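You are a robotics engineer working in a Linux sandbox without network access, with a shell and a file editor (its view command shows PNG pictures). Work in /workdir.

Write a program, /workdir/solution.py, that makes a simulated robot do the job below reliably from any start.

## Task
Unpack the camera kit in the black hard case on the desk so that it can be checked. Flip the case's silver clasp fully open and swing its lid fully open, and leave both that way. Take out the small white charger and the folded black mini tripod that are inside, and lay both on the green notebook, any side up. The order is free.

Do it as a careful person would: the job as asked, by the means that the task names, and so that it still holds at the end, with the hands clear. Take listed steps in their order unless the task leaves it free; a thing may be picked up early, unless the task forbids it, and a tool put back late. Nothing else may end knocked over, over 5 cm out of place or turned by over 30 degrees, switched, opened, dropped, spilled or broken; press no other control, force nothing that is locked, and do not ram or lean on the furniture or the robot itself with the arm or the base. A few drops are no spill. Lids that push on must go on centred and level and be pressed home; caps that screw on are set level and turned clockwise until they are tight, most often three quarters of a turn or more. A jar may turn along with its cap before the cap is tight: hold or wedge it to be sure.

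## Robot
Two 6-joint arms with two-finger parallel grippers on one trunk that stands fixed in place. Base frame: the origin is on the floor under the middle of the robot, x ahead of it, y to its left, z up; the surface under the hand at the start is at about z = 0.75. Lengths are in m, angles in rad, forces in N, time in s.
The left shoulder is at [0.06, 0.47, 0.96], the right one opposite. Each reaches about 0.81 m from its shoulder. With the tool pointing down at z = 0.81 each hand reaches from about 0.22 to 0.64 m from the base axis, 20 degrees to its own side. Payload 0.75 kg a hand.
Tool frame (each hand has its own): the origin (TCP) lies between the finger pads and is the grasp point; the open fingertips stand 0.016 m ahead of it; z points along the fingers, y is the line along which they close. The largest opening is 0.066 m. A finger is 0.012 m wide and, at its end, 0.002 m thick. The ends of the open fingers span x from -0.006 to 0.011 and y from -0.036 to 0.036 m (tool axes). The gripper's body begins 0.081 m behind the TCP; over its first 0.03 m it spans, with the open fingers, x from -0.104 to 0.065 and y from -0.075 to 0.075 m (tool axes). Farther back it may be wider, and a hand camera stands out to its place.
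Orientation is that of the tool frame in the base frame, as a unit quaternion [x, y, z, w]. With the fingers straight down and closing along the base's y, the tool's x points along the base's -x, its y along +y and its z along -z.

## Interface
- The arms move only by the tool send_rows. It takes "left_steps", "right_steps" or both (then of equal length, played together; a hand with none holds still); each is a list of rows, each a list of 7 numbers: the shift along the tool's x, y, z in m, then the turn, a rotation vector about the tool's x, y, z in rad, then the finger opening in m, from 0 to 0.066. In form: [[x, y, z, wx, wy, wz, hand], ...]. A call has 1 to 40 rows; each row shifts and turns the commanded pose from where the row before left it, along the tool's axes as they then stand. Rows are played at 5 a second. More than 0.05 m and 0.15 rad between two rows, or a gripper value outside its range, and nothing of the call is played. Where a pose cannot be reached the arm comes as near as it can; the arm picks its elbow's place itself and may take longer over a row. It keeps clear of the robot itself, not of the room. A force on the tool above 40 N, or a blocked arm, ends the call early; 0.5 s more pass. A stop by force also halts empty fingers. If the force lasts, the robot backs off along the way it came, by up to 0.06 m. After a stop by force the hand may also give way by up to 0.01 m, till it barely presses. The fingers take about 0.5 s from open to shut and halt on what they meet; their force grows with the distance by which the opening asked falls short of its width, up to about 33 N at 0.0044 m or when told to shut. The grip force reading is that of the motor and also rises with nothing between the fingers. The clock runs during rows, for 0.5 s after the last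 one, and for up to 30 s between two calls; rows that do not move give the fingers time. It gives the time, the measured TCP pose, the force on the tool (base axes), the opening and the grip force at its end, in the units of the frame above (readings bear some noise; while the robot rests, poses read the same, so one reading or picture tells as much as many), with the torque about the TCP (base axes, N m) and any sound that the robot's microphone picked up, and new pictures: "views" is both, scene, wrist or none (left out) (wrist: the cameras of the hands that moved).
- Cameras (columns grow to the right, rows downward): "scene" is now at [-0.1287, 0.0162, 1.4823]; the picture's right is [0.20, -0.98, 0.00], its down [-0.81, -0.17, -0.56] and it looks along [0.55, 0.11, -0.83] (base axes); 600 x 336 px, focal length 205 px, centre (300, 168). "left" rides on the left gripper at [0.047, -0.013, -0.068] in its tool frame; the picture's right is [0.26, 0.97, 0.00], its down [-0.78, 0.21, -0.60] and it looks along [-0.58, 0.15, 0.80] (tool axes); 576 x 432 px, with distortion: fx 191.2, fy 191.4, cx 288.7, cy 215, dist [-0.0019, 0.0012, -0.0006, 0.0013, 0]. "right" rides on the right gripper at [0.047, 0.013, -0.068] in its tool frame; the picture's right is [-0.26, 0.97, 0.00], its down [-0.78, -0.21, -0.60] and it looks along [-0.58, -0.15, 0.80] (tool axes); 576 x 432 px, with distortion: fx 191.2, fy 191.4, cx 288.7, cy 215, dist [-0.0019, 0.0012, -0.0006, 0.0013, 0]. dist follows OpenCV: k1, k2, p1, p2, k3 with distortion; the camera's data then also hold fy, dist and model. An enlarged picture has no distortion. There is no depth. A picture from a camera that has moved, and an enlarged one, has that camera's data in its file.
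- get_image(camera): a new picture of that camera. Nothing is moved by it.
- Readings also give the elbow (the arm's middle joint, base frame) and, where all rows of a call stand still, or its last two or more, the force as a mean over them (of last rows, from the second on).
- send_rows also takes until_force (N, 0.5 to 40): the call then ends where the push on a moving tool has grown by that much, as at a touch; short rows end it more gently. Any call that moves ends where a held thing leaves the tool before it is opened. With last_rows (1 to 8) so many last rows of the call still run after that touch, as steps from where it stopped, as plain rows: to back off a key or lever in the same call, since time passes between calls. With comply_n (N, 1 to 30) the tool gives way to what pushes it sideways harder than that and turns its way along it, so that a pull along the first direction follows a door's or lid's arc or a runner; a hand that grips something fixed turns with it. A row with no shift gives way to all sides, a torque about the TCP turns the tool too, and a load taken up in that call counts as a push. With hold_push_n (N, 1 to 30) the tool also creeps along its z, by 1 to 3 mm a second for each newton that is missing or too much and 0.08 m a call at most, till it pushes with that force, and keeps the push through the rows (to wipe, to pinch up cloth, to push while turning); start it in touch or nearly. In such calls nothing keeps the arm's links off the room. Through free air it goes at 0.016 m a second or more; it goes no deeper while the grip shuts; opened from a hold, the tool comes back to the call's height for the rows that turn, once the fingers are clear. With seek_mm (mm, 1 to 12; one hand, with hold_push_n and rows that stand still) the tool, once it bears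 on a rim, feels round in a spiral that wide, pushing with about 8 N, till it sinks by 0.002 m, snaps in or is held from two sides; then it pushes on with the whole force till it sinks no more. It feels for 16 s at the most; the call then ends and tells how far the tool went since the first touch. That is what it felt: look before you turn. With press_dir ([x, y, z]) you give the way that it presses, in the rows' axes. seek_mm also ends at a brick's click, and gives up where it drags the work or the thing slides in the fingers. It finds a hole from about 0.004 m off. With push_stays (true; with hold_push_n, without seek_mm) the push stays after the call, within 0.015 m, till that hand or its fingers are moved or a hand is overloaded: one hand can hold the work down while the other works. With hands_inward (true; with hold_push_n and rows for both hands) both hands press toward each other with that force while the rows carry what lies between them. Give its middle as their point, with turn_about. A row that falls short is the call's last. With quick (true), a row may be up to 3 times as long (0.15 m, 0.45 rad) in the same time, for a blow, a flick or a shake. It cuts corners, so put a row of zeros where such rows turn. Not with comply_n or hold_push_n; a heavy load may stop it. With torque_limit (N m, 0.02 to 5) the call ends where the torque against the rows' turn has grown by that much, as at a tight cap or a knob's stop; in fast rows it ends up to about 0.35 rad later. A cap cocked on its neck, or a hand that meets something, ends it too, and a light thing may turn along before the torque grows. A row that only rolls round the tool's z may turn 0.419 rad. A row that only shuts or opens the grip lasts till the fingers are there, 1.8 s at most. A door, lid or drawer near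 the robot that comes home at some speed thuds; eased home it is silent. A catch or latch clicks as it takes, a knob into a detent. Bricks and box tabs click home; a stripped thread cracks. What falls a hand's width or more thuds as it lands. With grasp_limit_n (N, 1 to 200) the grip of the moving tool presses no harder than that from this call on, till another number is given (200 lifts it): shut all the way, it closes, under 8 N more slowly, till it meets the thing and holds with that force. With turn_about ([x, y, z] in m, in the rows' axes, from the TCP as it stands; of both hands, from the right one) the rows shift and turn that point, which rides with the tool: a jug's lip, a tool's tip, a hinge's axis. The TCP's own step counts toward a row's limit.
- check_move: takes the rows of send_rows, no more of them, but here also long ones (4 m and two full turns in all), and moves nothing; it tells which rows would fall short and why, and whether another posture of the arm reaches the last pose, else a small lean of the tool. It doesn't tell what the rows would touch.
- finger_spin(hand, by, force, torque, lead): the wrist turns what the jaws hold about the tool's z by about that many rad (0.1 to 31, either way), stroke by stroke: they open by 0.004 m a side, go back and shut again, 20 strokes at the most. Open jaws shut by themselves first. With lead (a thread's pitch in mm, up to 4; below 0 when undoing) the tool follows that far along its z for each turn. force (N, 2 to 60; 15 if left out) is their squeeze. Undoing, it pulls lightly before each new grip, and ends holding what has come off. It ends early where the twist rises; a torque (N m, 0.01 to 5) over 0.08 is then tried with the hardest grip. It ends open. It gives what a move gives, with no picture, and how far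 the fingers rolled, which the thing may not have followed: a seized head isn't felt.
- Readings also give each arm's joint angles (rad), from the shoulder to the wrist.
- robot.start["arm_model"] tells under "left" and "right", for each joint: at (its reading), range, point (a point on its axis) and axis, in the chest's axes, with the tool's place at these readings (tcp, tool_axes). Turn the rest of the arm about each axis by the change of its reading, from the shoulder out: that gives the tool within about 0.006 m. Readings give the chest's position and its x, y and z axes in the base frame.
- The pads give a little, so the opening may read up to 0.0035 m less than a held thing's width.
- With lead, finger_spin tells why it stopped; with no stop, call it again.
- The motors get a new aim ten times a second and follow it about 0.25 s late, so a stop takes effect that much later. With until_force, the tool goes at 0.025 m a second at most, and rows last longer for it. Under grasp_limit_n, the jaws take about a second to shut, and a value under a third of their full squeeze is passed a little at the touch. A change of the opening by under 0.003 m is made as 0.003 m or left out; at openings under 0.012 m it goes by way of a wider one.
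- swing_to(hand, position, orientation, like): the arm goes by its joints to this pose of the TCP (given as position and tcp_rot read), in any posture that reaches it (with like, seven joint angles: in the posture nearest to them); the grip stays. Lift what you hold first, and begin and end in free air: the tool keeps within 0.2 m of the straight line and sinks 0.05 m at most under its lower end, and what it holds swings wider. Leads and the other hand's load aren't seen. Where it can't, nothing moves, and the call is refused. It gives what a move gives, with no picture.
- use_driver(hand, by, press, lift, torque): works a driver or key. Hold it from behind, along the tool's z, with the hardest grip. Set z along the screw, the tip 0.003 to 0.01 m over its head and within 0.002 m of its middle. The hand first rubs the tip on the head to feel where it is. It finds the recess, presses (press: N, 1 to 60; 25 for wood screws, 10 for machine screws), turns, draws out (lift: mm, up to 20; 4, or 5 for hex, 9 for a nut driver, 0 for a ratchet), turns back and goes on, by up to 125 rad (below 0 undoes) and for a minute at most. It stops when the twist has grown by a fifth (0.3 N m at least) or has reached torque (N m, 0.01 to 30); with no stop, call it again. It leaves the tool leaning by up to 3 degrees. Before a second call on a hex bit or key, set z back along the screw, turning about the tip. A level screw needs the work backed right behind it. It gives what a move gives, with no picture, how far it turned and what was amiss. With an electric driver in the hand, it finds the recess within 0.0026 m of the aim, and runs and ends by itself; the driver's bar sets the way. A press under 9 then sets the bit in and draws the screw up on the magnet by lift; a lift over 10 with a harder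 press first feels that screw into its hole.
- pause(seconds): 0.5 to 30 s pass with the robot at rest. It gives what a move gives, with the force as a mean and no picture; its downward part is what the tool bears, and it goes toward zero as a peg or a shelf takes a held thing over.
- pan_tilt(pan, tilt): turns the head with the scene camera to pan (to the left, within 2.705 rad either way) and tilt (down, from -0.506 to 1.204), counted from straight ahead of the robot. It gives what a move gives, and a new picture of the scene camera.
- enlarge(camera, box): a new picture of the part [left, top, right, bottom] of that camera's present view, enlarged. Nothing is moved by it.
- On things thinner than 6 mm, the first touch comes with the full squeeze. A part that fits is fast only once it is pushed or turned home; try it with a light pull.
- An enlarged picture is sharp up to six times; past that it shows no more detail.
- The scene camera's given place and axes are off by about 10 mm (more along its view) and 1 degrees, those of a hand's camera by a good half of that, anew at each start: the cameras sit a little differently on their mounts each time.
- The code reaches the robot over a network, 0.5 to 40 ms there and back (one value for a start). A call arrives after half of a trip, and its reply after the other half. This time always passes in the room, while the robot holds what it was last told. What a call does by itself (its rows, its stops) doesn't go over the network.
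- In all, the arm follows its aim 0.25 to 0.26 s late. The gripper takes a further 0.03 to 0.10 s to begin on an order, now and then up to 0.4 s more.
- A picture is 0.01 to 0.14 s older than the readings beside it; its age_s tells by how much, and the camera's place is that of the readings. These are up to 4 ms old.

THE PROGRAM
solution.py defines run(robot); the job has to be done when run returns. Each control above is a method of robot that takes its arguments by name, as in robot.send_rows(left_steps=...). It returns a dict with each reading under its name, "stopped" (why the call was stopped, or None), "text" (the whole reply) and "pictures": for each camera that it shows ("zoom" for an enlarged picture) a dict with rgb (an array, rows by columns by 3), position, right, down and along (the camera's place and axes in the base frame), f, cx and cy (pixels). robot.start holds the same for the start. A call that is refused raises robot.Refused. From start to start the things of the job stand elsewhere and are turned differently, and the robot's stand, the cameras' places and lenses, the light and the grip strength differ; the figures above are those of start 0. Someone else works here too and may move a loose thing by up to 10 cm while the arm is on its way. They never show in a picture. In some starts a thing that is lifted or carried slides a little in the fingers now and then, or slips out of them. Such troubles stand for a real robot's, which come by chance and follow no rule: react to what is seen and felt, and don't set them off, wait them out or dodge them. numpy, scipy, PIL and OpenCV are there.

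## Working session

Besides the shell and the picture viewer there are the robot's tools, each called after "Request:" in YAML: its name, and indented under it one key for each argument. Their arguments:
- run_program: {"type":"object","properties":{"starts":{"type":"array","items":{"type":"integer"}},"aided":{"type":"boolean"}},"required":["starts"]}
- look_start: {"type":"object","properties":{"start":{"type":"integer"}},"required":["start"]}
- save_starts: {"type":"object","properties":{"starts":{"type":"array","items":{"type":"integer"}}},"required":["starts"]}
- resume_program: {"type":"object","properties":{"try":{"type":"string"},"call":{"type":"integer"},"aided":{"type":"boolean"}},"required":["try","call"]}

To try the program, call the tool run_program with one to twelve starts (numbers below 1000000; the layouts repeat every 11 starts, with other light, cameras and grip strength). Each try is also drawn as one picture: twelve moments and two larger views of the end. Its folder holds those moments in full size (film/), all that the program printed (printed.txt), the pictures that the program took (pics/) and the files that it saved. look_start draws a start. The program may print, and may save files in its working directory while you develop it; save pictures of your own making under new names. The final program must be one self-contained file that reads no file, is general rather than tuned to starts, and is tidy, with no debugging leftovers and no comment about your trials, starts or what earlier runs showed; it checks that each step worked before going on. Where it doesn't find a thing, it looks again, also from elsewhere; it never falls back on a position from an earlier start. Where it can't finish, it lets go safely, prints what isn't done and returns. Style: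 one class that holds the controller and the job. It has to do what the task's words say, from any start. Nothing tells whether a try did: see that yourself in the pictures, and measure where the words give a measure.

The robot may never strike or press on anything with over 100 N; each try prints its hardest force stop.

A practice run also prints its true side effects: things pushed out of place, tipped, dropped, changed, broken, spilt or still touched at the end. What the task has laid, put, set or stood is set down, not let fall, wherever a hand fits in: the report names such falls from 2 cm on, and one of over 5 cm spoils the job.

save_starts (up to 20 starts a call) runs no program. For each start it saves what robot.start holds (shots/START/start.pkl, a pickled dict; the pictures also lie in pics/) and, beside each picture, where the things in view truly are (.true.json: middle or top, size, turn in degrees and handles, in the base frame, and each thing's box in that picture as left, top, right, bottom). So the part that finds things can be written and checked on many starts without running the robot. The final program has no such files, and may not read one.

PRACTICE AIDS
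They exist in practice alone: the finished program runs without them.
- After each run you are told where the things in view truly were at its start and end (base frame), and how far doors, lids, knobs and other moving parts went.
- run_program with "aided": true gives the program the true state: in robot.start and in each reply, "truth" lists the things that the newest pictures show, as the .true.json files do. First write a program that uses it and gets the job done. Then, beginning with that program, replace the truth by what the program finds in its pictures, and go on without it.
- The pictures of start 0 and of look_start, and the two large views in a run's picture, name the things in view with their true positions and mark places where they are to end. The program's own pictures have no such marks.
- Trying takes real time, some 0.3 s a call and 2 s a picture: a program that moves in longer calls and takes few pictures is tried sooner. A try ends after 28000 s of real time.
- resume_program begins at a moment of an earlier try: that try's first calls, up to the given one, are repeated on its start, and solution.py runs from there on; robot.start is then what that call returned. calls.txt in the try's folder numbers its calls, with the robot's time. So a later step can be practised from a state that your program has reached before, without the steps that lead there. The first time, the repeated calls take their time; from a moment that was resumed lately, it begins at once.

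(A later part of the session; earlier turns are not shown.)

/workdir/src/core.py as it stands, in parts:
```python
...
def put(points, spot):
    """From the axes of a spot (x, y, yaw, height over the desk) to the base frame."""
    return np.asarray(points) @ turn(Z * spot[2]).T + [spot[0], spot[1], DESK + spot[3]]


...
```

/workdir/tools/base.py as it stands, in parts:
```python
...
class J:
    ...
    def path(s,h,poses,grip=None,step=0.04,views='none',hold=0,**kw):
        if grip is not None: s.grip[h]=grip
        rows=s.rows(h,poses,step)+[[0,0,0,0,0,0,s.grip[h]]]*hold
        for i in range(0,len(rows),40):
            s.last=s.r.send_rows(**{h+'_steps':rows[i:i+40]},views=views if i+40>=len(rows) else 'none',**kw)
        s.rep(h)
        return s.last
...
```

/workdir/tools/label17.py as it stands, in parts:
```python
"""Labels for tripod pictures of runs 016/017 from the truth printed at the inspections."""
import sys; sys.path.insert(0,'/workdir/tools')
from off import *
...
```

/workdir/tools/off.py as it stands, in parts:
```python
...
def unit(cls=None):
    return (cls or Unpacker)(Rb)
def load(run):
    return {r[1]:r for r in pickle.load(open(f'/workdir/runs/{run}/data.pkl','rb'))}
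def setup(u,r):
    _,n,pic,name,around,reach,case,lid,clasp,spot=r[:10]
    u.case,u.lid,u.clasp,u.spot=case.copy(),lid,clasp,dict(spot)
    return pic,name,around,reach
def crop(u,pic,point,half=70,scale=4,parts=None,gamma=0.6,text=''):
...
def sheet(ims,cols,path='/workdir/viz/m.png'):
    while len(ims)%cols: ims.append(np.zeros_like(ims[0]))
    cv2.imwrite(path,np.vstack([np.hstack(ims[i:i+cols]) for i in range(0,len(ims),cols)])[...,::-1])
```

```bash
cd /workdir && sed -n 561,1080p src/core.py
```

```text
        light = rgb.mean(2)
        plain = (np.abs(rgb[..., 0] - rgb[..., 1]) < 0.25 * light + 3) & (light > 0) & (light < 2 * np.median(light))
        inner, ring, outer = (cv2.boxFilter(plain.astype(np.float32), -1, (n, n), normalize=False) for n in (31, 41, 49))
        score = inner / 31 ** 2 - (outer - ring) / (49 ** 2 - 41 ** 2)
        row, column = np.unravel_index(score.argmax(), score.shape)
        return np.array([xs[row], ys[column], 0, 0])

    def track_case(self, case, lid, spread, swing):
        """Fit the case's spot and its lid's angle near a guess in enlarged head pictures; returns whether it fits."""
        before = self.case, self.lid
        self.case, self.lid = case, lid
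        for span, doubt in ((0.45, [spread, spread, 12 * spread, 0.012, swing]),
                            (0.3, [0.003, 0.003, 0.03, 0.015, swing / 4])):
            middle, foot = put([[0, 0.03 * (lid > 60), 0.06 + 0.06 * (lid > 15)], [0, 0, 0]], self.case)
            picture = self.head_view(middle, span + 0.1 * (lid > 15))
            ray = (middle - picture["position"]) / np.linalg.norm(middle - picture["position"])

            def shape(x):
                return [(part - foot) @ turn(Z * x[2]).T + foot + x[3] * ray + [*x[:2], 0]
                        for part in self.case_parts(self.lid + x[4])]

            x, _, share = self.fit(picture, "case", shape, np.diag(doubt) ** 2)
            if share < 0.48:
                self.case, self.lid = before
                return False
            self.case, self.lid = self.case + [*x[:3], 0], self.lid + x[4]
        return True

    def find_case(self):
        """Find the case and its lid's angle near where it was, else anywhere, turning the head if need be."""
        lids = [(0, 0.1), (LID_OPEN, 8)][::1 if self.lid < 60 else -1] + [(85, 10), (50, 12), (15, 8)]
        if self.case is not None and any(self.track_case(self.case, lid, 0.008, swing) for lid, swing in lids[:2]):
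            return
        for pan in (0.0, 0.35, -0.35):
            self.aim_head(pan)
            guess = self.search_case()
            for (lid, swing), back in product(lids, (0, 0.04, 0.08)):
                if self.track_case(guess - [0, back * (lid > 60), 0, 0], lid, 0.02, swing):
                    return
        raise RuntimeError("the case is not to be seen")

    def register(self, hand, slid=0.001, name="case"):
        """Correct the hand's pose by its camera's view of the case or the notebook, which may have slid so far.

        Returns the picture and whether the thing fitted.
        """
        picture, parts = self.hand_view(hand), self.case_parts(self.lid)
        if name != "case":
            picture["free"] = picture["free"] * self.free_pixels(picture, parts)
            parts = [put(part, self.spot[name]) for part in self.thing_parts(name)]
        place, axes = self.pose(hand)
        before, before_axes = self.sighted[hand]
        change = np.linalg.norm(rotvec(axes @ before_axes.T)) + np.linalg.norm(place - before)
        drift = min(change, 0.7) * np.array([0.009] * 3 + [0.06] * 3) + [slid, slid, 0.001, 0.005, 0.005, 5 * slid]
        x, doubt, share = self.fit(picture, name, lambda x: [(part - place - x[:3]) @ turn(x[3:]) + place
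                                                             for part in parts],
                                   self.doubt[hand] + np.diag(drift ** 2))
        if share < 0.5:
            return picture, False
        self.shift[hand], self.twist[hand] = self.shift[hand] + x[:3], turn(x[3:]) @ self.twist[hand]
        self.doubt[hand], self.sighted[hand] = doubt, self.pose(hand)
        picture.update({key: turn(x[3:]) @ picture[key] for key in ("right", "down", "along")})
        picture["position"] = place + x[:3] + turn(x[3:]) @ (picture["position"] - place)
        return picture, True

    def sight(self, hand, tips, axes):
        """Register a hand from viewpoints by the case; returns whether the case fitted from any of them."""
        slid = 0.008
        for tip in tips:
            self.move(hand, [self.at_case(tip, axes)])
            if self.register(hand, slid)[1]:
                slid = 0.001
        return slid < 0.008

    def measure_clasp(self):
        """Read the clasp's angle off the slope of its plate's edges in an enlarged head picture."""
        picture = self.head_view(put(PIVOT, self.case), 0.24)
        image = self.evidence(picture, "clasp")
        edges = np.array([[(side * width, -0.003, z) for side in (-1, 1) for z in np.linspace(0.006, 0.022, 9)]
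                          for width in (0.0118, 0.0142)])
        slips = np.array([[(x, y, 0)] for x in np.linspace(-0.004, 0.004, 17) for y in (-0.003, 0, 0.003)])
        angles, scores = np.arange(0, 111, 2), []
        for angle in angles:
            points = put(edges[:, None] @ spin(X, angle).T + PIVOT + slips, self.case)
            inner, outer = self.sample(image, self.project(picture, points))
            scores.append(np.sqrt(np.maximum(outer - inner, 0)).mean(1).max())
        self.clasp = angles[np.argmax(scores)] if max(scores) > 0.2 else 0

    def notice(self, picture, name, around, reach=0.14):
        """Look for a loose thing within reach of a spot, or in the case if that is None; notes it if it is there."""
        inside = around is None
        if inside:
            around, reach = self.case, 0.09
            free = 1 - self.free_pixels(picture, [put(self.slab(HALF, CORNER, [(RIM, 0.009)]), self.case)])
        else:
            free = self.free_pixels(picture, self.case_parts(self.lid))
        picture = {**picture, "free": picture["free"] * free}
        xs, ys = (middle + np.arange(-reach, reach, CELL[name]) for middle in around[:2])
        yaws = np.radians(np.arange(0, 360 if name == "tripod" else 180, 3))
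        scores = self.match(picture, name, xs, ys, yaws, FLOOR if inside else around[3])
        if name in self.spot:
            # Where a part of the outline fits in several ways, the one nearest to the last sight counts.
            x, y, yaw, _ = self.spot[name]
            scores -= 0.04 * np.abs(np.sin(yaws - yaw))[:, None, None] + 0.2 * np.hypot(xs[:, None] - x, ys - y)
        spots = np.stack(np.broadcast_arrays(xs[:, None], ys[None], yaws[scores.argmax(0)], 0), -1)
        scores = scores.max(0)
        if inside:
            scores[outside(local(self.footprint(name, spots), self.case), HALF).max(-1) > 0.002] = 0
        scores[xs < self.front] = 0
        found = []
        for _ in range(3):
            spot, score = spots.reshape(-1, 4)[scores.argmax()], scores.max()
            if score < max([LEAST[name]] + [merit for merit, _ in found]):
                break
            scores[np.linalg.norm(spots[..., :2] - spot[:2], axis=-1) < SIZE[name][0]] = 0
            spot[3] = self.level_at(spot) if name in ITEMS else 0
            if name == "tripod":
                found.append((score, spot))
                break
            for quarter in range(2 if name == "charger" else 1):
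                refined, share = self.refine(picture, name, spot + [0, 0, quarter * np.pi / 2, 0])
                found.append((share * score, refined))
        merit, spot = max(found, key=lambda entry: entry[0], default=(0, None))
        if merit >= LEAST[name]:
            self.spot[name] = spot
        return merit >= LEAST[name]

    def refine(self, picture, name, spot):
        """Fit a loose thing near a spot, leaving its apparent size free; returns the spot and the confirmed share."""
        parts, ray = self.thing_parts(name), put([0, 0, 0], spot) - picture["position"]
        x, _, share = self.fit(picture, name, lambda x: [put(part, spot + [*x[:3], 0]) + x[3] * ray for part in parts],
                               np.diag([CELL[name], CELL[name], 0.06, 0.02]) ** 2)
        return spot + [*x[:3], 0], share

    def spy(self, name, around, reach=0.14):
        """Look for a loose thing around a spot with the head camera; returns whether it is there."""
        return self.notice(self.head_view(put([0, 0, 0], around), 2 * reach + SIZE[name][0]), name, around, reach)

    def find_notebook(self):
        """Find the notebook near where it was, else anywhere in reach, turning the head if need be."""
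        if "notebook" in self.spot and self.spy("notebook", self.spot["notebook"]):
            return
        for pan in (0.0, -0.35, 0.35):
            self.aim_head(pan)
            if any(self.spy("notebook", np.array([0.38, y, 0, 0]), 0.2) for y in (-0.22, 0.1, -0.5, 0.4)):
                return
        raise RuntimeError("the notebook is not to be seen")

    def map_desk(self):
        """Note the desk's front edge; returns a function that tells how far points are from all but bare desk top."""
        picture = self.head_view(np.array([0.35, 0, DESK]), 0.5)
        xs, ys = np.arange(0.1, 0.6, 0.004), np.arange(-0.4, 0.4, 0.004)
        red, green, _ = np.moveaxis(self.top_view(picture, picture["rgb"], xs, ys, DESK), 2, 0)
        wood = red > 1.12 * green + 3
        bare = cv2.medianBlur((wood & (red > 0.62 * np.median(red[wood]))).astype(np.uint8), 3)
        self.front = xs[np.argmax(bare.mean(1) > 0.4)]
        room = distance_transform_edt(np.pad(bare[1:-1, 1:-1], 1)) * 0.004
        return lambda points: self.sample(room, (points[..., 1::-1] - [ys[0], xs[0]]) / 0.004)

    def hunt(self, name):
        """Look for an item with a hand's camera: in the case and around it, then around where it was last."""
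        for around in (self.case, self.spot.get(name, self.spot["notebook"])):
            hand = self.nearer(around)
            self.park(OTHER[hand])
            for offset in ([0.01, -0.01, 0.21], [-0.04, 0.02, 0.17], [0.08, 0, 0.2]):
                pose = np.array([*around[:2], DESK]) + offset, DOWN
                if not self.reaches(hand, [pose]):
                    continue
                self.move(hand, [pose])
                picture, fitted = self.register(hand, slid=0.008)
                if fitted and self.notice(picture, name, None) or self.notice(picture, name, around, 0.2):
                    return
        raise RuntimeError(f"the {name} is not to be seen")

    # ---------------------------------------------------------- clasp and lid

    def clasp_attitude(self):
        """The steepest attitude in which the right hand reaches the clasp."""
        for tilt in (30, 40, 50):
            axes = spin(X, tilt) @ DOWN
            if self.reaches("right", [self.at_case(PIVOT + offset, axes) for offset in ([0.02, -0.02, 0.1], 0.02 * Y)]):
                return axes
        raise RuntimeError("the clasp is out of reach")

    def sight_clasp(self, axes):
        """Register the right hand over the clasp and shut its fingers."""
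        self.set_grip("right", WIDE)
        fitted = self.sight("right", PIVOT + [[-0.01, -0.04, 0.1], [0.015, -0.035, 0.075]], axes)
        self.set_grip("right", 0)
        return fitted

    def press_clasp(self, axes):
        """Go in behind the freed clasp's hook and press the clasp down on its stop."""
        self.move("right", [self.at_case(PIVOT + [0, -0.007, 0.04], axes)])
        path = PIVOT + [[0, -0.008, 0.02], [0, -0.013, 0.01], [0, -0.018, 0], [0, -0.019, -0.013]]
        self.stroke("right", [self.at_case(tip, axes) for tip in path], step=0.004)

    def leave_clasp(self, axes):
        self.stroke("right", [self.at_case(PIVOT + tip, axes) for tip in ([0, -0.018, 0.025], [0, -0.04, 0.06])])

    def open_clasp(self, attempt):
        """Press on the clasp's top, draw it outward until it snaps free, then fold it down."""
        axes = self.clasp_attitude()
        if self.clasp < 30:
            if not self.sight_clasp(axes):
                raise RuntimeError("the right hand does not see the case")
            top = PIVOT + [0, -0.0065, 0.028]
            self.move("right", [self.at_case(top + 0.012 * Z, axes)])
            path = top - min(0.009 + 0.002 * attempt, 0.015) * Z + [[0, 0, 0], [0, -0.008, -0.004], [0, -0.018, -0.008]]
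            self.stroke("right", [self.at_case(tip, axes) for tip in path], step=0.003)
            self.stroke("right", [self.at_case(top + [0, -0.02, 0.02], axes)])
            self.clasp = CLASP_OPEN / 2
        if not self.sight_clasp(axes):
            raise RuntimeError("the right hand does not see the case")
        self.press_clasp(axes)
        self.leave_clasp(axes)
        self.clasp = CLASP_OPEN

    def lift_lid(self, angle, push):
        """Put the right hand's lower finger under the lid's lip and raise it along its arc."""
        axes = spin(X, 60) @ DOWN
        under = np.array([0, -HALF[1], RIM - 0.005])
        middle = axes @ Y * WIDE / 2
        if not self.sight("right", under + middle + [[0.01, -0.04, 0.04], [0, -0.035, 0.004]], axes):
            raise RuntimeError("the right hand does not see the case")
        self.move("right", [self.at_case(under + middle + [0, -0.016, 0.001], axes)])
        arc = [self.at_case(HINGE + middle + spin(X, -a) @ (under - HINGE + push * Y), axes)
               for a in np.linspace(0, angle, 12)]
        self.stroke("right", arc[:1], step=0.004)
        self.stroke("right", arc[1:])

    def fork(self, angle, back=0.0):
        """The left hand's pose with the lid's near side between its open fingers, or drawn back from it."""
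        lid = spin(X, -angle)
        along = lid @ spin(Z, np.interp(angle, [45, 110], [25, 70])) @ X
        tip = HINGE + lid @ [0.028 - HALF[0], -0.135, (TOP - RIM) / 2]
        return self.at_case(tip - back * along, frame(along, lid @ Z))

    def sweep(self, start, end):
        return [self.fork(angle) for angle in np.linspace(start, end, int((end - start) / 5) + 2)]

    def take_lid(self):
        """Bring the left hand's fork over the side of the raised lid."""
        place, axes = self.fork(self.lid, back=0.085)
        self.move("left", [(place + [0, 0.06, 0.13], axes), (place, axes)])
        self.stroke("left", [self.fork(self.lid)], step=0.012)

    def open_lid(self, attempt):
        """The right hand lifts the lid; the left one takes it and swings it open while the right holds the case."""
        if not self.sight("left", [[0, 0, 0.2], [-0.03, 0, 0.16]] if self.lid < 15 else [[-0.1, -0.05, 0.3]], DOWN):
            raise RuntimeError("the left hand does not see the case")
        self.park("left")
        if self.lid < 15:
            self.lift_lid(33, push=0.001 + 0.002 * attempt)
            if not self.track_case(self.case, 28, 0.008, 8) or self.lid < 20:
                raise RuntimeError("the lid did not come up")
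            self.take_lid()
            self.stroke("left", self.sweep(self.lid, 52), step=0.01)
            self.lid = 52
            place, axes = self.pose("right")
            self.stroke("right", [(place - 0.08 * turn(Z * self.case[2]) @ Y, axes)], step=0.035)
        else:
            self.take_lid()
        start = max(self.lid, 72)
        self.stroke("left", self.sweep(self.lid, start), step=0.01)
        self.lid = max(self.lid, 66)
        axes = self.clasp_attitude()
        self.sight_clasp(axes)
        self.press_clasp(axes)
        self.stroke("left", self.sweep(start, min(119 + 3 * attempt, 125)))
        self.lid = LID_OPEN
        self.stroke("left", [self.fork(LID_OPEN), self.fork(LID_OPEN, back=0.1)], step=0.012)
        self.leave_clasp(axes)

    # ------------------------------------------------------------------ items

    @staticmethod
    def grasp_pose(name, spot, grasp, lean=0.0, back=0.0):
        """The tool pose for a grasp of an item at a spot, leaning along the jaws' travel and drawn back from it."""
        axes = turn(Z * (spot[2] + grasp["quarter"] * np.pi / 2)) @ DOWN @ spin(X, lean) @ spin(Y, grasp["pitch"])
        middle = put([grasp["slide"], 0, SIZE[name][2] / 2], spot)
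        return middle + axes @ ((grasp["bite"] - back) * Z - TIP), axes

    def plan_grasp(self, hand, name):
        """The grasp in reach that leaves the fingers most room, with a liking for upright ones and the present attitude."""
        spot, (length, width, height) = self.spot[name], SIZE[name]
        rod, inside, now = name == "tripod", self.in_case(spot), self.pose(hand)[1]
        options = []
        for quarter, lean, pitch, slide, gap in product(
                (0, 2) if rod else range(4), range(-18, 19, 6) if rod else (0,), range(-16, 17, 8),
                (0, 0.012) if rod else (0,), (0.004, 0.007, 0.011, 0.015)):
            opening = min(2 * ((length if quarter % 2 else width) + gap), WIDE)
            # On the charger's ends one finger stands between the pins, where it cannot go as deep.
            bite = 0.002 if quarter % 2 else height / 2 - 0.004 - opening / 2 * abs(np.sin(np.radians(lean)))
            grasp = dict(quarter=quarter, lean=lean, pitch=pitch, slide=slide, bite=bite, opening=opening)
            place, axes = self.grasp_pose(name, spot, grasp, lean)
            room = min(self.clearance(self.skin(opening) @ axes.T + place, name, inside), gap)
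            cost = 1e-4 * (abs(lean) + abs(pitch)) + 0.1 * slide + 0.002 * np.linalg.norm(rotvec(axes @ now.T))
            options.append((room + 0.4 * bite - cost, grasp))
        for _, grasp in sorted(options, key=lambda option: -option[0]):
            if self.reaches(hand, [self.grasp_pose(name, spot, grasp, grasp["lean"], back) for back in (0.13, -0.01)]):
                return grasp
        return None

    def plan_rest(self, desk):
        """The best spot in reach for the held item: on the notebook, or on bare desk in the other hand's reach."""
        hand, name, grasp = self.held
        book, now = self.spot["notebook"], self.pose(hand)
        spots = np.array(list(product(np.arange(0.2, 0.56, 0.01), np.arange(-0.6, 0.6, 0.01),
                                      np.radians(np.arange(0, 360, 15)), [0.0])))
        spots = spots[self.spare(hand, spots) > -0.02]
        feet = self.footprint(name, spots)
        beside = outside(local(feet, book), SIZE["notebook"])
        on_book = beside.max(-1) < 0
        spots[on_book, 3] = SIZE["notebook"][2]
        support = np.where(on_book, -beside.max(-1), np.minimum(desk(feet).min(-1), beside.min(-1)))
        rooms = [support, self.spare(hand, spots) + 0.02, self.clearance(feet, name, False) - 0.004]
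        heading = np.arctan2(-now[1][0, 1], now[1][1, 1]) - grasp["quarter"] * np.pi / 2
        cost = 0.02 * (1 - np.cos(spots[:, 2] - heading)) + 0.1 * np.linalg.norm(spots[:, :2] - now[0][:2], axis=1)
        other_spare = self.spare(OTHER[hand], spots)
        if hand != self.nearer(book):
            stays = on_book & bool(self.laid)
            rooms.append(np.where(stays, 1, other_spare + 0.03))
            cost += 0.3 * ~stays
        else:
            cost[~on_book] = np.inf
            if not self.laid:
                seat = np.abs(local(feet.mean(1), book)[:, :2])
                cost += 8 * np.maximum(SEAT - seat, 0).sum(1) + 3 * np.maximum(other_spare + 0.08, 0)
        cost += np.exp(-np.maximum(rooms, 0) / 0.012).sum(0)
        cost[np.min(rooms, axis=0) < 0.005] = np.inf
        for index in np.argsort(cost)[:min(np.isfinite(cost).sum(), 2000)]:
            place, axes = self.grasp_pose(name, spots[index], grasp)
            if (self.clearance(self.skin(0.05) @ axes.T + place, name, False) > 0.006
                    and self.reaches(hand, [(place + (CARRY + 0.01) * Z, axes), (place - 0.01 * Z, axes)])):
                return spots[index]
        raise RuntimeError(f"there is no room for the {name}")

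    def holds(self, hand):
        return self.grip[hand] == 0 and self.state[hand + "_opening"] > 0.012

    def pick(self, hand, name):
        """Look at an item twice on the way down to it, and shut the fingers on it."""
        grasp = self.plan_grasp(hand, name)
        for back, slid in ((0.17, 0.008), (0.11, 0.001)):
            if grasp is None:
                break
            pose = self.grasp_pose(name, self.spot[name], grasp, grasp["lean"], back)
            if back > 0.13 and not self.reaches(hand, [pose]):
                continue
            self.move(hand, [pose])
            self.set_grip(hand, WIDE)
            picture, fitted = self.register(hand, slid)
            inside = self.in_case(self.spot[name])
            if inside and not fitted or not self.notice(picture, name, None if inside else self.spot[name]):
                raise RuntimeError(f"the {hand} hand does not see the {name}")
            for other in set(ITEMS) - self.in_sight - {name} if inside else ():
                self.notice(picture, other, None)
            grasp = self.plan_grasp(hand, name)
        if grasp is None:
            raise RuntimeError(f"the {name} is out of reach")
        self.set_grip(hand, grasp["opening"])
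        poses = [self.grasp_pose(name, self.spot[name], grasp, grasp["lean"], back) for back in (0.1, 0.025, 0)]
        self.move(hand, poses[:2], step=0.012)
        self.stroke(hand, poses[2:], step=0.005)
        self.laid.discard(name)
        self.set_grip(hand, 0)
        self.held = hand, name, grasp
        if not self.holds(hand):
            raise RuntimeError(f"the fingers missed the {name}")
        return grasp

    def carry(self, spot):
        """Bring the held item over a spot, high enough to clear the case."""
        hand, name, grasp = self.held
        place, axes = self.grasp_pose(name, spot, grasp)
        self.move(hand, [(place + CARRY * Z, axes)], step=0.02)
        if not self.holds(hand):
            raise RuntimeError(f"the {name} slipped out")

    def set_down(self, spot):
        """Lower the held item onto a spot until it presses lightly, open the fingers and rise."""
        hand, name, grasp = self.held
        place, axes = self.grasp_pose(name, spot, grasp)
        self.move(hand, [(place + 0.02 * Z, axes)], step=0.012)
        self.stroke(hand, [(place - 0.005 * Z, axes)], step=0.004)
        if not self.holds(hand):
            raise RuntimeError(f"the {name} slipped out")
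        self.set_grip(hand, min(self.state[hand + "_opening"] + 0.014, WIDE))
        self.held, self.spot[name] = None, spot
        self.stroke(hand, [self.grasp_pose(name, spot, grasp, back=0.03), (place + 0.1 * Z, axes)], step=0.012)

    def notebook_moved(self):
        """Look again at the notebook and at what is on it; returns whether any of them is somewhere else."""
        before = dict(self.spot)
        for name in ("notebook", *self.laid):
            self.spy(name, self.spot[name])
        return any(np.linalg.norm(self.spot[name][:2] - spot[:2]) > 0.008
                   or abs(np.sin(self.spot[name][2] - spot[2])) * SIZE[name][0] > 0.012 for name, spot in before.items())

    def unpack(self, name):
        """Take an item from where it is to the notebook, or to where the other hand can take it on."""
        desk = self.map_desk()
        if name not in self.in_sight:
            self.hunt(name)
        hand = self.nearer(self.spot["notebook"])
        if self.spare(hand, self.spot[name]) < (0.02 if self.in_case(self.spot[name]) else -0.04):
            hand = OTHER[hand]
        self.park(OTHER[hand])
        grasp = self.pick(hand, name)
        if abs(grasp["lean"]) > 6 and self.in_case(self.spot[name]):
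            # A grasp along a wall is shallow, so it only serves to bring the item to the middle.
            self.set_down(np.array([*self.case[:2], self.spot[name][2], FLOOR]))
            grasp = self.pick(hand, name)
        self.stroke(hand, [self.grasp_pose(name, self.spot[name], grasp, grasp["lean"], back=0.03)], step=0.006)
        self.carry(self.spot[name])
        for _ in range(3):
            rest = self.plan_rest(desk)
            self.carry(rest)
            if not self.notebook_moved():
                break
        if rest[3] > 0:
            self.register(hand, 0.012, "notebook")
        self.set_down(rest)
        if rest[3] > 0 and (self.laid or hand == self.nearer(self.spot["notebook"])):
            self.laid.add(name)

    # -------------------------------------------------------------------- job

    def attempt(self, action, *arguments):
        """Carry out an action; returns whether it went through, and prints why if not."""
        try:
            action(*arguments)
        except (RuntimeError, self.robot.Refused) as trouble:
            print(f"{action.__name__}: {trouble}")
            return False
        return True

    def put_back(self):
        """Set the held item down where it was taken from; if it has left the fingers, note where it fell."""
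        hand, name, grasp = self.held
        place, axes = self.pose(hand)
        if not self.holds(hand):
            self.held, self.spot[name] = None, np.array([*place[:2], 0, 0])
            return
        home = self.grasp_pose(name, self.spot[name], grasp)[0]
        if np.linalg.norm((home - place)[:2]) > 0.03:
            self.stroke(hand, [(np.r_[place[:2], home[2] + CARRY], axes)], step=0.015)
            self.carry(self.spot[name])
        self.set_down(self.spot[name])

    def draw_back(self, hand):
        place, axes = self.pose(hand)
        if place[2] < 1.03:
            self.stroke(hand, [(place - 0.09 * axes[:, 2], axes)], step=0.015)

    def let_go(self):
        """After a trouble: put back what is held, draw both hands clear and drop the correction of their poses."""
        for _ in range(4):
            if self.held:
                self.attempt(self.put_back)
        self.held = None
        for hand in HANDS:
            if hand not in self.parked:
                self.attempt(self.draw_back, hand)
                self.forget(hand)

    def prepare(self, hand):
        """Park a hand and calibrate its camera, against another background if need be."""
        self.park(hand)
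        for yaw in (0, 40, -40):
            if yaw:
                self.move(hand, [(PARK[hand], spin(Z, yaw) @ DOWN)])
            if self.calibrate(hand):
                return
        raise RuntimeError(f"the {hand} camera does not see its fingers")

    def inspect(self):
        """With both hands clear, look at everything and note what is left to do."""
        for hand in HANDS:
            self.park(hand)
        self.find_case()
        self.measure_clasp()
        self.find_notebook()
        self.in_sight = {name for name in ITEMS if name in self.spot and self.spot[name][3] != FLOOR
                         and self.spy(name, self.spot[name])}
        self.laid -= {name for name in self.in_sight if self.room_on_notebook(name, self.spot[name]) < 0}
        done = {"clasp": self.clasp >= CLASP_OPEN - 12, "lid": self.lid >= LID_OPEN - 7,
                **{name: name in self.laid & self.in_sight for name in ITEMS}}
        self.undone = [step for step in done if not done[step]]

    def work(self):
        """Do the first step that is undone and ready, until none is left or each has had its tries."""
        for hand in HANDS:
            self.prepare(hand)
        tries = dict.fromkeys(TRIES, 0)
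        while True:
            self.inspect()
            ready = {"clasp": True, "lid": self.clasp > 60, **dict.fromkeys(ITEMS, self.lid > 100)}
            step = next((step for step in self.undone if ready[step] and tries[step] < TRIES[step]), None)
            if step is None:
                return
            action = {"clasp": self.open_clasp, "lid": self.open_lid}.get(step, self.unpack)
            if not self.attempt(action, step if step in ITEMS else tries[step]):
                self.let_go()
            tries[step] += 1

    def run(self):
        for _ in range(3):
            if self.attempt(self.work):
                break
            self.let_go()
        print("not done: " + ", ".join(self.undone) if self.undone else "done")


def run(robot):
    Unpacker(robot).run()
```

```bash
cd /workdir && cat src/dev.py; cat tools/sum.py; cat tools/off.py; ls runs/018_start5 | head -40
```

```text
import pickle, sys, traceback
np.set_printoptions(suppress=True, linewidth=200, precision=1)
LOG = open('log.txt', 'w')


def log(*a):
    print(*a, file=LOG, flush=True)


class Tap:
    def __init__(self, robot):
        self.r, self.truth = robot, None

    def __getattr__(self, k):
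        v = getattr(self.r, k)
        if k not in ('get_image', 'enlarge'):
            return v

        def call(**a):
            reply = v(**a)
            self.truth = reply.get('truth')
            return reply
        return call


class Dev(Unpacker):
    n = 0
    keep = []

    def tell(self, what):
        if 'truth' not in self.robot.start:
            log('##', what, 't', self.state['time'])
            return
        r = self.robot.enlarge(camera='scene', box=[0, 0, 600, 336])
        t = {t['name']: t for t in r.get('truth', [])}
        log('##', what, 't', self.state['time'], [(k[-7:], v.get('now'), v['centre'], v.get('yaw'), v.get('tilt')) for k, v in t.items() if 'case' in k or 'char' in k or 'mini' in k or 'note' in k])
        return t

    def draw(self, picture, parts, name):
        im = (255 * (picture['rgb'] / 255) ** 0.7).astype(np.uint8)
        pts, nor = self.outline(picture, parts)
        for u, v in self.project(picture, pts):
            cv2.circle(im, (int(round(u)), int(round(v))), 0, (0, 255, 255), -1)
        Dev.n += 1
        cv2.putText(im, f'{Dev.n} {name}', (4, 28), 0, 0.5, (255, 255, 0))
        cv2.imwrite(f'v{Dev.n:03d}.jpg', im[..., ::-1])

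    def fit(self, picture, name, shape, doubt):
        x, d, share = super().fit(picture, name, shape, doubt)
        who = sys._getframe(1).f_code.co_name
        if who == 'refine':
            self.out.append('%.2f' % share)
        else:
            log(f'  v{Dev.n+1:03d}', who, 'x', x * 1000, 'sd', np.sqrt(np.diag(d)) * 1000, 'share %.2f' % share)
            self.draw(picture, shape(x), f'{who} {share:.2f}')
        return x, d, share

    def match(self, *a):
        r = super().match(*a)
        self.out.append('m%.2f' % r[0].max())
        return r

    def notice(self, picture, name, around, reach=0.14):
        self.out = []
        self.keep.append(('notice', Dev.n + 1, picture, name, around, reach, self.case.copy(), self.lid, self.clasp, dict(self.spot), self.robot.truth))
        ok = super().notice(picture, name, around, reach)
        s = self.spot.get(name)
        log(f'  v{Dev.n+1:03d} notice', sys._getframe(1 + (sys._getframe(1).f_code.co_name == 'spy')).f_code.co_name, name, 'inside' if around is None else '', ok and (s * [1000, 1000, 57.3, 1000]), ' '.join(self.out))
        self.draw(picture, [put(p, s) for p in self.thing_parts(name)] if ok else self.case_parts(self.lid), f'{name} {ok}')
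        return ok

    def register(self, hand, slid=0.001, name='case'):
        p = super().register(hand, slid, name)
        log('   ', hand, 'shift', self.shift[hand] * 1000, 'twist', np.degrees(rotvec(self.twist[hand])))
        return p

    def report(self, hand, poses, who):
        p, R = self.pose(hand)
        s = [l for l in self.state['text'].split('\n') if 'sound' in l or 'hear' in l]
        log('  ', who, hand, 'err', (p - poses[-1][0]) * 1000, 'F', self.state[hand + '_force'], 'open', self.state[hand + '_opening'], 'q', self.joints(hand)[[3, 5, 6]], s or '')

    def move(self, hand, poses, step=0.035):
        super().move(hand, poses, step)
        self.report(hand, poses, 'move ' + sys._getframe(1).f_code.co_name)

    def stroke(self, hand, poses, step=0.008):
        super().stroke(hand, poses, step)
        who = sys._getframe(1).f_code.co_name
        if who != 'move':
            self.report(hand, poses, 'stroke ' + who)

    def drive(self, hand, path, rest=2):
        try:
            super().drive(hand, path, rest)
        except RuntimeError:
            log('STOP', self.state['text'][:500])
            raise
        extra = [l for l in self.state['text'].split('\n') if 'reach' in l or 'sound' in l or 'hear' in l or 'short' in l]
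        if extra:
            log('TEXT', extra)

    def plan_grasp(self, hand, name):
        g = super().plan_grasp(hand, name)
        if g:
            place, axes = self.grasp_pose(name, self.spot[name], g, g['lean'])
            log('  grasp', hand, {k: round(float(v), 4) for k, v in g.items()}, 'clear %.4f' % self.clearance(self.skin(g['opening']) @ axes.T + place, name, self.in_case(self.spot[name])))
        return g

    def plan_rest(self, desk):
        hand, name, grasp = self.held
        s = super().plan_rest(desk)
        log('  rest', hand, s * [1000, 1000, 57.3, 1000], 'front %.3f' % self.front, 'book %.3f desk %.3f spare %.3f %.3f' % (self.room_on_notebook(name, s), desk(self.footprint(name, s)).min(), self.spare('left', s), self.spare('right', s)))
        return s

    def pick(self, hand, name):
        g = super().pick(hand, name)
        log('  picked', self.state[hand + '_opening'], self.state[hand + '_gripper_force'])
        self.draw(self.hand_view(hand), self.case_parts(self.lid), 'picked')
        return g

    def attempt(self, action, *arguments):
        def logged(*a):
            try:
                action(*a)
            except Exception as e:
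                log('TROUBLE', action.__name__, repr(e)[:200], [f.name for f in traceback.extract_tb(e.__traceback__)][1:])
                raise
        logged.__name__ = action.__name__
        return super().attempt(logged, *arguments)

    def inspect(self):
        super().inspect()
        log('inspect', self.undone, 'case', self.case * [1000, 1000, 57.3, 0], 'lid %.1f' % self.lid, 'clasp', self.clasp,
            {n: round(float(self.room_on_notebook(n, self.spot[n])), 3) for n in self.in_sight})
        self.tell('inspect')

    def run(self):
        try:
            super().run()
        except Exception:
            log(traceback.format_exc())
            print(traceback.format_exc()[-400:])
        finally:
            pickle.dump(self.keep, open('data.pkl', 'wb'))


def run(robot):
    Dev(Tap(robot)).run()
import sys,re,glob,numpy as np
for d in sorted(glob.glob(f'/workdir/runs/{sys.argv[1]}_start*'),key=lambda d:int(d.split('start')[1])):
    L=open(d+'/log.txt').read().split('\n')
    F=[(np.linalg.norm(eval(m.group(1))),l.split()[1]) for l in L for m in [re.search(r' F (\[.*?\])',l)] if m]
    ins=[l for l in L if l.startswith('inspect')]
    low=[l.split()[0]+':'+l.split()[1][:3]+l.split()[-1] for l in L if re.search(r'v\d+ (register|track_case|calibrate).*share (0\.[0-5]\d)',l)]
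    miss=[l.split()[0]+':'+l.split()[2]+':'+l.split()[3][:4] for l in L if ' notice ' in l and 'False' in l]
    print(d.split('/')[-1],len(ins),'maxF %.0f %s'%max(F),ins[-1][8:] if ins else '','\n   low',' '.join(low),'| miss',' '.join(miss))
    for l in L:
        if l.startswith('TROUBLE') or 'Error' in l: print('    ',l[:230])
import sys, pickle, numpy as np, cv2
sys.path.insert(0,'/workdir/src')
import importlib, core
from core import *
class Rb: start=pickle.load(open('/workdir/shots/1/start.pkl','rb'))
def unit(cls=None):
    return (cls or Unpacker)(Rb)
def load(run):
    return {r[1]:r for r in pickle.load(open(f'/workdir/runs/{run}/data.pkl','rb'))}
def setup(u,r):
    _,n,pic,name,around,reach,case,lid,clasp,spot=r[:10]
    u.case,u.lid,u.clasp,u.spot=case.copy(),lid,clasp,dict(spot)
    return pic,name,around,reach
def crop(u,pic,point,half=70,scale=4,parts=None,gamma=0.6,text=''):
    im=(255*(pic['rgb']/255)**gamma).astype(np.uint8)
    c=u.project(pic,point)
    M=np.array([[scale,0,scale*(half-c[0])],[0,scale,scale*(half-c[1])]],np.float32)
    out=cv2.warpAffine(im,M,(2*half*scale,2*half*scale),flags=cv2.INTER_CUBIC)
    if parts is not None:
        pts,_=u.outline(pic,parts)
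        for p in u.project(pic,pts):
            q=M@[p[0],p[1],1]
            cv2.circle(out,(int(q[0]),int(q[1])),1,(0,255,255),-1)
    cv2.putText(out,text,(4,16),0,0.5,(255,255,0))
    return out
def sheet(ims,cols,path='/workdir/viz/m.png'):
    while len(ims)%cols: ims.append(np.zeros_like(ims[0]))
    cv2.imwrite(path,np.vstack([np.hstack(ims[i:i+cols]) for i in range(0,len(ims),cols)])[...,::-1])
calls.txt
data.pkl
film
film.png
log.txt
pics
printed.txt
solution.py
v001.jpg
v002.jpg
v003.jpg
v004.jpg
v005.jpg
v006.jpg
v007.jpg
v008.jpg
v009.jpg
v010.jpg
v011.jpg
v012.jpg
v013.jpg
v014.jpg
v015.jpg
v016.jpg
v017.jpg
v018.jpg
v019.jpg
v020.jpg
v021.jpg
v022.jpg
v023.jpg
v024.jpg
v025.jpg
v026.jpg
v027.jpg
v028.jpg
v029.jpg
v030.jpg
v031.jpg
v032.jpg
```

```bash
cd /workdir && python tools/sum.py 018 | cut -c1-420
```

```text
018_start5 16 maxF 34 draw_back ['charger'] case [399.9 154.6  -8.8   0. ] lid 113.3 clasp 98 {'tripod': 0.027} 
   low v139:reg0.51 | miss v036:inspect:char v048:inspect:char v052:pick:char v059:pick:char v066:pick:char v073:pick:char v080:pick:char v087:pick:char v094:pick:char v101:pick:char v119:pick:char v124:inspect:trip v129:pick:char v132:pick:char
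     TROUBLE unpack RuntimeError('the left hand was stopped: stopped in row 6 (left hand): the held thing left the tool; the commanded pose is now the measured one') ['unpack', 'carry', 'move', 'move', 'stroke', 'stroke', 'drive', 'dri
     TROUBLE unpack RuntimeError('the fingers missed the charger') ['unpack', 'pick', 'pick']
     TROUBLE unpack RuntimeError('the left hand does not see the charger') ['unpack', 'pick', 'pick']
     TROUBLE unpack RuntimeError('the left hand does not see the charger') ['unpack', 'pick', 'pick']
     TROUBLE unpack RuntimeError('the left hand does not see the charger') ['unpack', 'pick', 'pick']
     TROUBLE unpack RuntimeError('the left hand does not see the charger') ['unpack', 'pick', 'pick']
     TROUBLE unpack RuntimeError('the left hand does not see the charger') ['unpack', 'pick', 'pick']
     TROUBLE unpack RuntimeError('the left hand does not see the charger') ['unpack', 'pick', 'pick']
     TROUBLE unpack RuntimeError('the left hand does not see the charger') ['unpack', 'pick', 'pick']
     TROUBLE unpack RuntimeError('the left hand does not see the charger') ['unpack', 'pick', 'pick']
     TROUBLE unpack RuntimeError('the left hand was stopped: stopped in row 7 (left hand): the held thing left the tool; the commanded pose is now the measured one') ['unpack', 'stroke', 'stroke', 'drive', 'drive']
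018_start7 8 maxF 33 carry [] case [363.3 104.3  -4.2   0. ] lid 114.4 clasp 98 {'tripod': 0.025, 'charger': 0.027} 
   low v011:tra0.57 v078:reg0.00 v080:reg0.00 | miss v059:pick:trip
     TROUBLE unpack RuntimeError('the left hand does not see the tripod') ['unpack', 'pick', 'pick']
018_start10 6 maxF 22 leave_clasp [] case [355.3 159.1   1.9   0. ] lid 114.4 clasp 102 {'charger': 0.031, 'tripod': 0.016} 
   low v039:reg0.00 v041:reg0.00 | miss 
018_start14 8 maxF 24 carry [] case [376.3 153.6  -2.2   0. ] lid 114.6 clasp 100 {'tripod': 0.022, 'charger': 0.023} 
   low v007:reg0.59 v009:reg0.57 v020:reg0.55 | miss v059:pick:trip
     TROUBLE unpack RuntimeError('the left hand does not see the tripod') ['unpack', 'pick', 'pick']
018_start17 16 maxF 35 hunt ['charger'] case [380.6 162.9  -2.3   0. ] lid 115.1 clasp 96 {'tripod': 0.023} 
   low v040:reg0.00 v058:reg0.00 v073:reg0.00 v075:reg0.00 v090:reg0.00 v105:reg0.00 v120:reg0.00 v135:reg0.00 v150:reg0.00 v165:reg0.00 v206:reg0.00 | miss v045:inspect:char v047:hunt:char v048:hunt:char v050:hunt:char v051:hunt:char v053:hunt:char v054:hunt:char v056:hunt:char v059:pick:char v063:inspect:char v065:hunt:char v066:hunt:char v068:hunt:char v069:hunt:char v071:hunt:char v072:hunt:char v076:pick:char v0
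     TROUBLE unpack RuntimeError('the fingers missed the charger') ['unpack', 'pick', 'pick']
     TROUBLE unpack RuntimeError('the right hand does not see the charger') ['unpack', 'pick', 'pick']
     TROUBLE unpack RuntimeError('the right hand does not see the charger') ['unpack', 'pick', 'pick']
     TROUBLE draw_back RuntimeError("a pose is out of the right arm's reach") ['draw_back', 'stroke', 'stroke']
     TROUBLE unpack RuntimeError('the charger is not to be seen') ['unpack', 'hunt']
     TROUBLE draw_back RuntimeError("a pose is out of the right arm's reach") ['draw_back', 'stroke', 'stroke']
     TROUBLE unpack RuntimeError('the charger is not to be seen') ['unpack', 'hunt']
     TROUBLE draw_back RuntimeError("a pose is out of the right arm's reach") ['draw_back', 'stroke', 'stroke']
     TROUBLE unpack RuntimeError('the charger is not to be seen') ['unpack', 'hunt']
     TROUBLE draw_back RuntimeError("a pose is out of the right arm's reach") ['draw_back', 'stroke', 'stroke']
     TROUBLE unpack RuntimeError('the charger is not to be seen') ['unpack', 'hunt']
     TROUBLE draw_back RuntimeError("a pose is out of the right arm's reach") ['draw_back', 'stroke', 'stroke']
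     TROUBLE unpack RuntimeError('the charger is not to be seen') ['unpack', 'hunt']
     TROUBLE draw_back RuntimeError("a pose is out of the right arm's reach") ['draw_back', 'stroke', 'stroke']
     TROUBLE unpack RuntimeError('the charger is not to be seen') ['unpack', 'hunt']
     TROUBLE draw_back RuntimeError("a pose is out of the right arm's reach") ['draw_back', 'stroke', 'stroke']
     TROUBLE unpack RuntimeError('the left hand does not see the tripod') ['unpack', 'pick', 'pick']
018_start20 9 maxF 36 carry [] case [352.5 116.8   5.2   0. ] lid 114.3 clasp 98 {'tripod': 0.028, 'charger': 0.027} 
   low v011:tra0.57 | miss v031:pick:trip
     TROUBLE unpack RuntimeError('the right hand was stopped: stopped in row 8 (right hand): the held thing left the tool; the commanded pose is now the measured one') ['unpack', 'stroke', 'stroke', 'drive', 'drive']
     TROUBLE unpack RuntimeError('the right hand was stopped: stopped in row 3 (right hand): the force on the tool passed its limit at 42 N (the readings are from after the stop); the commanded pose is now the measured o ['unpack', 'pi
```

```bash
cd /workdir && grep -n "" runs/018_start5/log.txt | sed -n '75,150p' | cut -c1-260
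```

```text
75:  v025 notice hunt charger inside [385.  151.   84.9   4. ] m0.81 1.00 0.48
76:  grasp left {'quarter': 3.0, 'lean': 0.0, 'pitch': 8.0, 'slide': 0.0, 'bite': 0.002, 'opening': 0.066} clear 0.0131
77:   move pick left err [ 0.2  1.3 -1. ] F [-1.0, 1.7, -6.6] open 0.066 q [1.2 1.6 0.6] 
78:  v026 register x [ 0.1  1.5 -0.8  5.9 -3.5  3. ] sd [0.5 1.  0.5 6.  4.4 2.7] share 0.84
79:    left shift [ -4.  -17.3  -1.5] twist [ 0.1 -2.7  1.3]
80:  v027 notice pick charger inside [385.  150.6  84.9   4. ] m0.85 1.00 0.48
81:  v028 notice pick tripod inside [437.2 116.1  84.    4. ] m0.42
82:  grasp left {'quarter': 3.0, 'lean': 0.0, 'pitch': 8.0, 'slide': 0.0, 'bite': 0.002, 'opening': 0.066} clear 0.0131
83:   move pick left err [ 0.4 -0.3  1.9] F [9.3, -7.2, -1.0] open 0.066 q [1.3 1.4 0.5] 
84:  v029 register x [ 0.3 -0.1  0.5  1.   2.6 -6.1] sd [0.3 1.  0.3 7.2 4.8 1.8] share 0.90
85:    left shift [ -3.7 -17.4  -0.9] twist [ 0.1 -2.6  1. ]
86:  v030 notice pick charger inside [384.9 150.7  85.1   4. ] m0.82 1.00 0.48
87:  v031 notice pick tripod inside [437.2 116.1  84.    4. ] m0.39
88:  grasp left {'quarter': 3.0, 'lean': 0.0, 'pitch': 8.0, 'slide': 0.0, 'bite': 0.002, 'opening': 0.066} clear 0.0132
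89:   move pick left err [-1.1  1.2 -0.7] F [-5.5, 4.3, -6.4] open 0.066 q [1.5 1.2 0.5] 
90:   stroke pick left err [ 1.  -1.1  0.5] F [4.3, -2.9, 4.6] open 0.066 q [1.5 1.1 0.5] 
91:  picked 0.0419 31.2
92:   stroke unpack left err [-0.  -0.1 -3.5] F [-3.1, 2.3, -9.2] open 0.0419 q [1.5 1.2 0.5] 
93:STOP time: 152.1
94:left_position: [0.3936, 0.1657, 0.8875]
95:left_tcp_rot: [0.052, 0.994, 0.009, -0.1]
96:left_force: [2.9, -2.9, 1.4]
97:left_wrist_torque: [0.19, 0.07, -0.03]
98:left_opening: 0.0
99:left_gripper_force: 24.6
100:left_joint angles: [0.693, 0.534, 0.0, 1.393, 0.106, 1.389, 0.56]
101:left_elbow: [0.217, 0.3399, 1.1881]
102:right_position: [0.2707, -0.4202, 1.0964]
103:right_tcp_rot: [0.0, 1.0, -0.002, -0.01]
104:right_force: [2.5, 0.2, 2.0]
105:right_wrist_torque: [-0.04, 0.24, -0.03]
106:right_opening: 0.066
107:right_gripper_force
108:TROUBLE unpack RuntimeError('the left hand was stopped: stopped in row 6 (left hand): the held thing left the tool; the commanded pose is now the measured one') ['unpack', 'carry', 'move', 'move', 'stroke', 'stroke', 'drive', 'drive']
109:   stroke draw_back left err [ 3.2 -3.6  6.1] F [-16.8, 12.9, -6.8] open 0.0 q [1.1 1.7 0.6] 
110:   stroke park left err [ 2.1 -4.8 10.5] F [14.7, -10.8, 6.7] open 0.0 q [1.3 1.9 0.5] 
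111:  v033 track_case x [    0.5     0.      2.2    24.5 -2240.4] sd [  0.7   0.9   8.5   3.8 799.1] share 0.84
112:  v034 track_case x [ -0.4  -0.   -1.2  27.7 412. ] sd [  0.4   0.5   5.    2.3 464.5] share 0.80
113:  v035 notice find_notebook notebook  [ 347.3 -188.3   67.9    0. ] m0.25 0.92
114:  v036 notice inspect charger  False m0.40 0.08 0.16 0.16 0.06
115:inspect ['charger', 'tripod'] case [408.5 139.9  -3.9   0. ] lid 113.2 clasp 100 {}
116:## inspect t 160.2 [('e clasp', 100.0, [0.403, 0.041, 0.808], None, None), ('ase lid', 115.0, [0.419, 0.308, 0.909], None, None), ('charger', None, [0.39, 0.154, 0.766], -90.0, 0), ('otebook', None, [0.345, -0.189, 0.756], -21.0, 0), (' tripod', None, [0.4
117:   move hunt left err [0.4 1.2 0.3] F [-5.5, 4.9, -7.4] open 0.066 q [1.2 1.5 0.8] 
118:  v037 register x [ -4.4 -18.2   0.3 -13.8 -43.3  20.9] sd [ 0.8  1.7  0.7 10.   5.5  2.8] share 0.75
119:    left shift [ -4.4 -18.2   0.3] twist [-0.8 -2.5  1.2]
120:  v038 notice hunt charger inside [389.9 150.8  86.    4. ] m0.79 1.00 0.35
121:  grasp left {'quarter': 3.0, 'lean': 0.0, 'pitch': 8.0, 'slide': 0.0, 'bite': 0.002, 'opening': 0.066} clear 0.0162
122:   move pick left err [0.2 0.6 0.7] F [20.2, -15.4, 2.2] open 0.066 q [1.1 1.6 0.6] 
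123:  v039 register x [ 0.3  1.2 -1.6 12.3 -6.   3.1] sd [0.6 1.6 0.5 9.3 4.5 2.7] share 0.81
124:    left shift [ -4.1 -17.1  -1.3] twist [-0.1 -2.8  1.4]
125:  v040 notice pick charger inside [389.8 150.3  88.2   4. ] m0.87 1.00 0.48
126:  v041 notice pick tripod inside [438.5 116.1  84.    4. ] m0.39
127:  grasp left {'quarter': 3.0, 'lean': 0.0, 'pitch': 8.0, 'slide': 0.0, 'bite': 0.002, 'opening': 0.066} clear 0.0162
128:   move pick left err [-0.7  0.7 -0.2] F [9.7, -7.9, -2.6] open 0.066 q [1.3 1.4 0.6] 
129:  v042 register x [ 0.6 -0.7  0.3  1.1  3.5 -6.1] sd [0.4 1.1 0.3 8.  5.  1.9] share 0.90
130:    left shift [ -3.5 -17.7  -1. ] twist [-0.  -2.6  1. ]
131:  v043 notice pick charger inside [389.7 150.2  89.4   4. ] m0.85 1.00 0.47
132:  v044 notice pick tripod inside [437.3 116.1  84.    4. ] m0.38
133:  grasp left {'quarter': 3.0, 'lean': 0.0, 'pitch': 8.0, 'slide': 0.0, 'bite': 0.002, 'opening': 0.066} clear 0.0154
134:   move pick left err [-1.1 -0.6  0.1] F [-6.9, 5.2, -6.0] open 0.066 q [1.5 1.2 0.6] 
135:   stroke pick left err [ 6.2 -1.6 14.2] F [-1.8, 5.1, 19.2] open 0.0651 q [1.5 1.1 0.6] 
136:TROUBLE unpack RuntimeError('the fingers missed the charger') ['unpack', 'pick', 'pick']
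137:   stroke draw_back left err [ 0.2  0.1 -3.7] F [-2.4, 0.8, -8.5] open 0.0 q [1.3 1.4 0.6] 
138:   stroke park left err [ 2.8 -2.7  2.4] F [-1.6, 0.5, -9.3] open 0.0 q [1.3 1.9 0.5] 
139:  v045 track_case x [    0.2     0.1     0.9    24.6 -2259.7] sd [  0.7   0.9   8.3   3.8 790.7] share 0.83
140:  v046 track_case x [ -0.2  -0.1  -3.7  27.7 434.9] sd [  0.4   0.6   5.    2.3 473.3] share 0.80
141:  v047 notice find_notebook notebook  [ 347.4 -188.3   67.9    0. ] m0.25 0.90
142:  v048 notice inspect charger  False m0.42 0.17 0.27
143:inspect ['charger', 'tripod'] case [408.5 139.9  -4.1   0. ] lid 113.2 clasp 102 {}
144:## inspect t 192.4 [('e clasp', 100.0, [0.403, 0.041, 0.808], None, None), ('ase lid', 115.0, [0.419, 0.308, 0.909], None, None), ('charger', None, [0.383, 0.149, 0.785], 72.0, 90), ('otebook', None, [0.345, -0.189, 0.756], -21.0, 0), (' tripod', None, [0.
145:   move hunt left err [-0.   0.7 -1.2] F [2.2, -1.9, -3.7] open 0.066 q [1.2 1.5 0.8] 
146:  v049 register x [ -4.3 -18.4   0.3 -12.7 -43.4  17.2] sd [0.8 1.6 0.6 9.1 5.4 2.7] share 0.75
147:    left shift [ -4.3 -18.4   0.3] twist [-0.7 -2.5  1. ]
148:  v050 notice hunt charger inside [384.3 143.  267.6   4. ] m0.92 0.34 0.47 0.30 0.22
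149:  grasp left {'quarter': 1.0, 'lean': 0.0, 'pitch': 8.0, 'slide': 0.0, 'bite': 0.002, 'opening': 0.066} clear 0.0123
150:   move pick left err [-0.1  1.9  0. ] F [-18.3, 14.8, -4.6] open 0.066 q [1.1 1.6 0.6] 
```

```bash
cd /workdir && cat > /tmp/a1.py <<'E'
import sys; sys.path.insert(0,'/workdir/tools')
from off import *
u=unit()
D=load('018_start5')
ims=[]
for n in (30,43,50,52,59,119):
    r=D[n]; pic,name,around,reach=setup(u,r)
    p=put([0,0,0.012],u.spot['charger']) if n!=50 else np.array([0.383,0.149,0.78])
    ims.append(crop(u,pic,p,half=50,scale=4,text=str(n)))
sheet(ims,3)
E
python /tmp/a1.py; cat shots/1/pics/*left*.true.json 2>/dev/null | head -50; ls shots/1/pics
```

```text
{"time_s": 0.0, "things": [{"name": "hard case clasp", "centre": [0.36, 0.047, 0.826], "handles": [[0.36, 0.041, 0.839]], "moves": "turns", "axis": [1.0, 0.0, 0.0], "pivot": [0.36, 0.05, 0.813], "now": 0.0, "shut_open": [0.0, 100.0], "box": [173, 131, 182, 149]}, {"name": "hard case lid", "centre": [0.36, 0.149, 0.849], "handles": [[0.36, 0.05, 0.834]], "moves": "turns", "axis": [-1.0, 0.0, 0.0], "pivot": [0.36, 0.246, 0.829], "now": -0.0, "shut_open": [0.0, 115.0], "box": [180, 107, 296, 193]}, {"name": "notebook", "centre": [0.326, -0.221, 0.756], "size": [0.155, 0.21, 0.013], "yaw": 159.0, "tilt": 0, "foot_top_z": [0.75, 0.763], "box": [-4, -5, 113, 142]}, {"name": "hard case", "centre": [0.36, 0.146, 0.789], "size": [0.115, 0.198, 0.079], "yaw": 0.0, "tilt": 0, "foot_top_z": [0.75, 0.829], "box": [194, 104, 294, 136]}]}000_left.json
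000_left.png
000_left.true.json
000_right.json
000_right.png
000_right.true.json
000_scene.json
000_scene.png
000_scene.true.json
```

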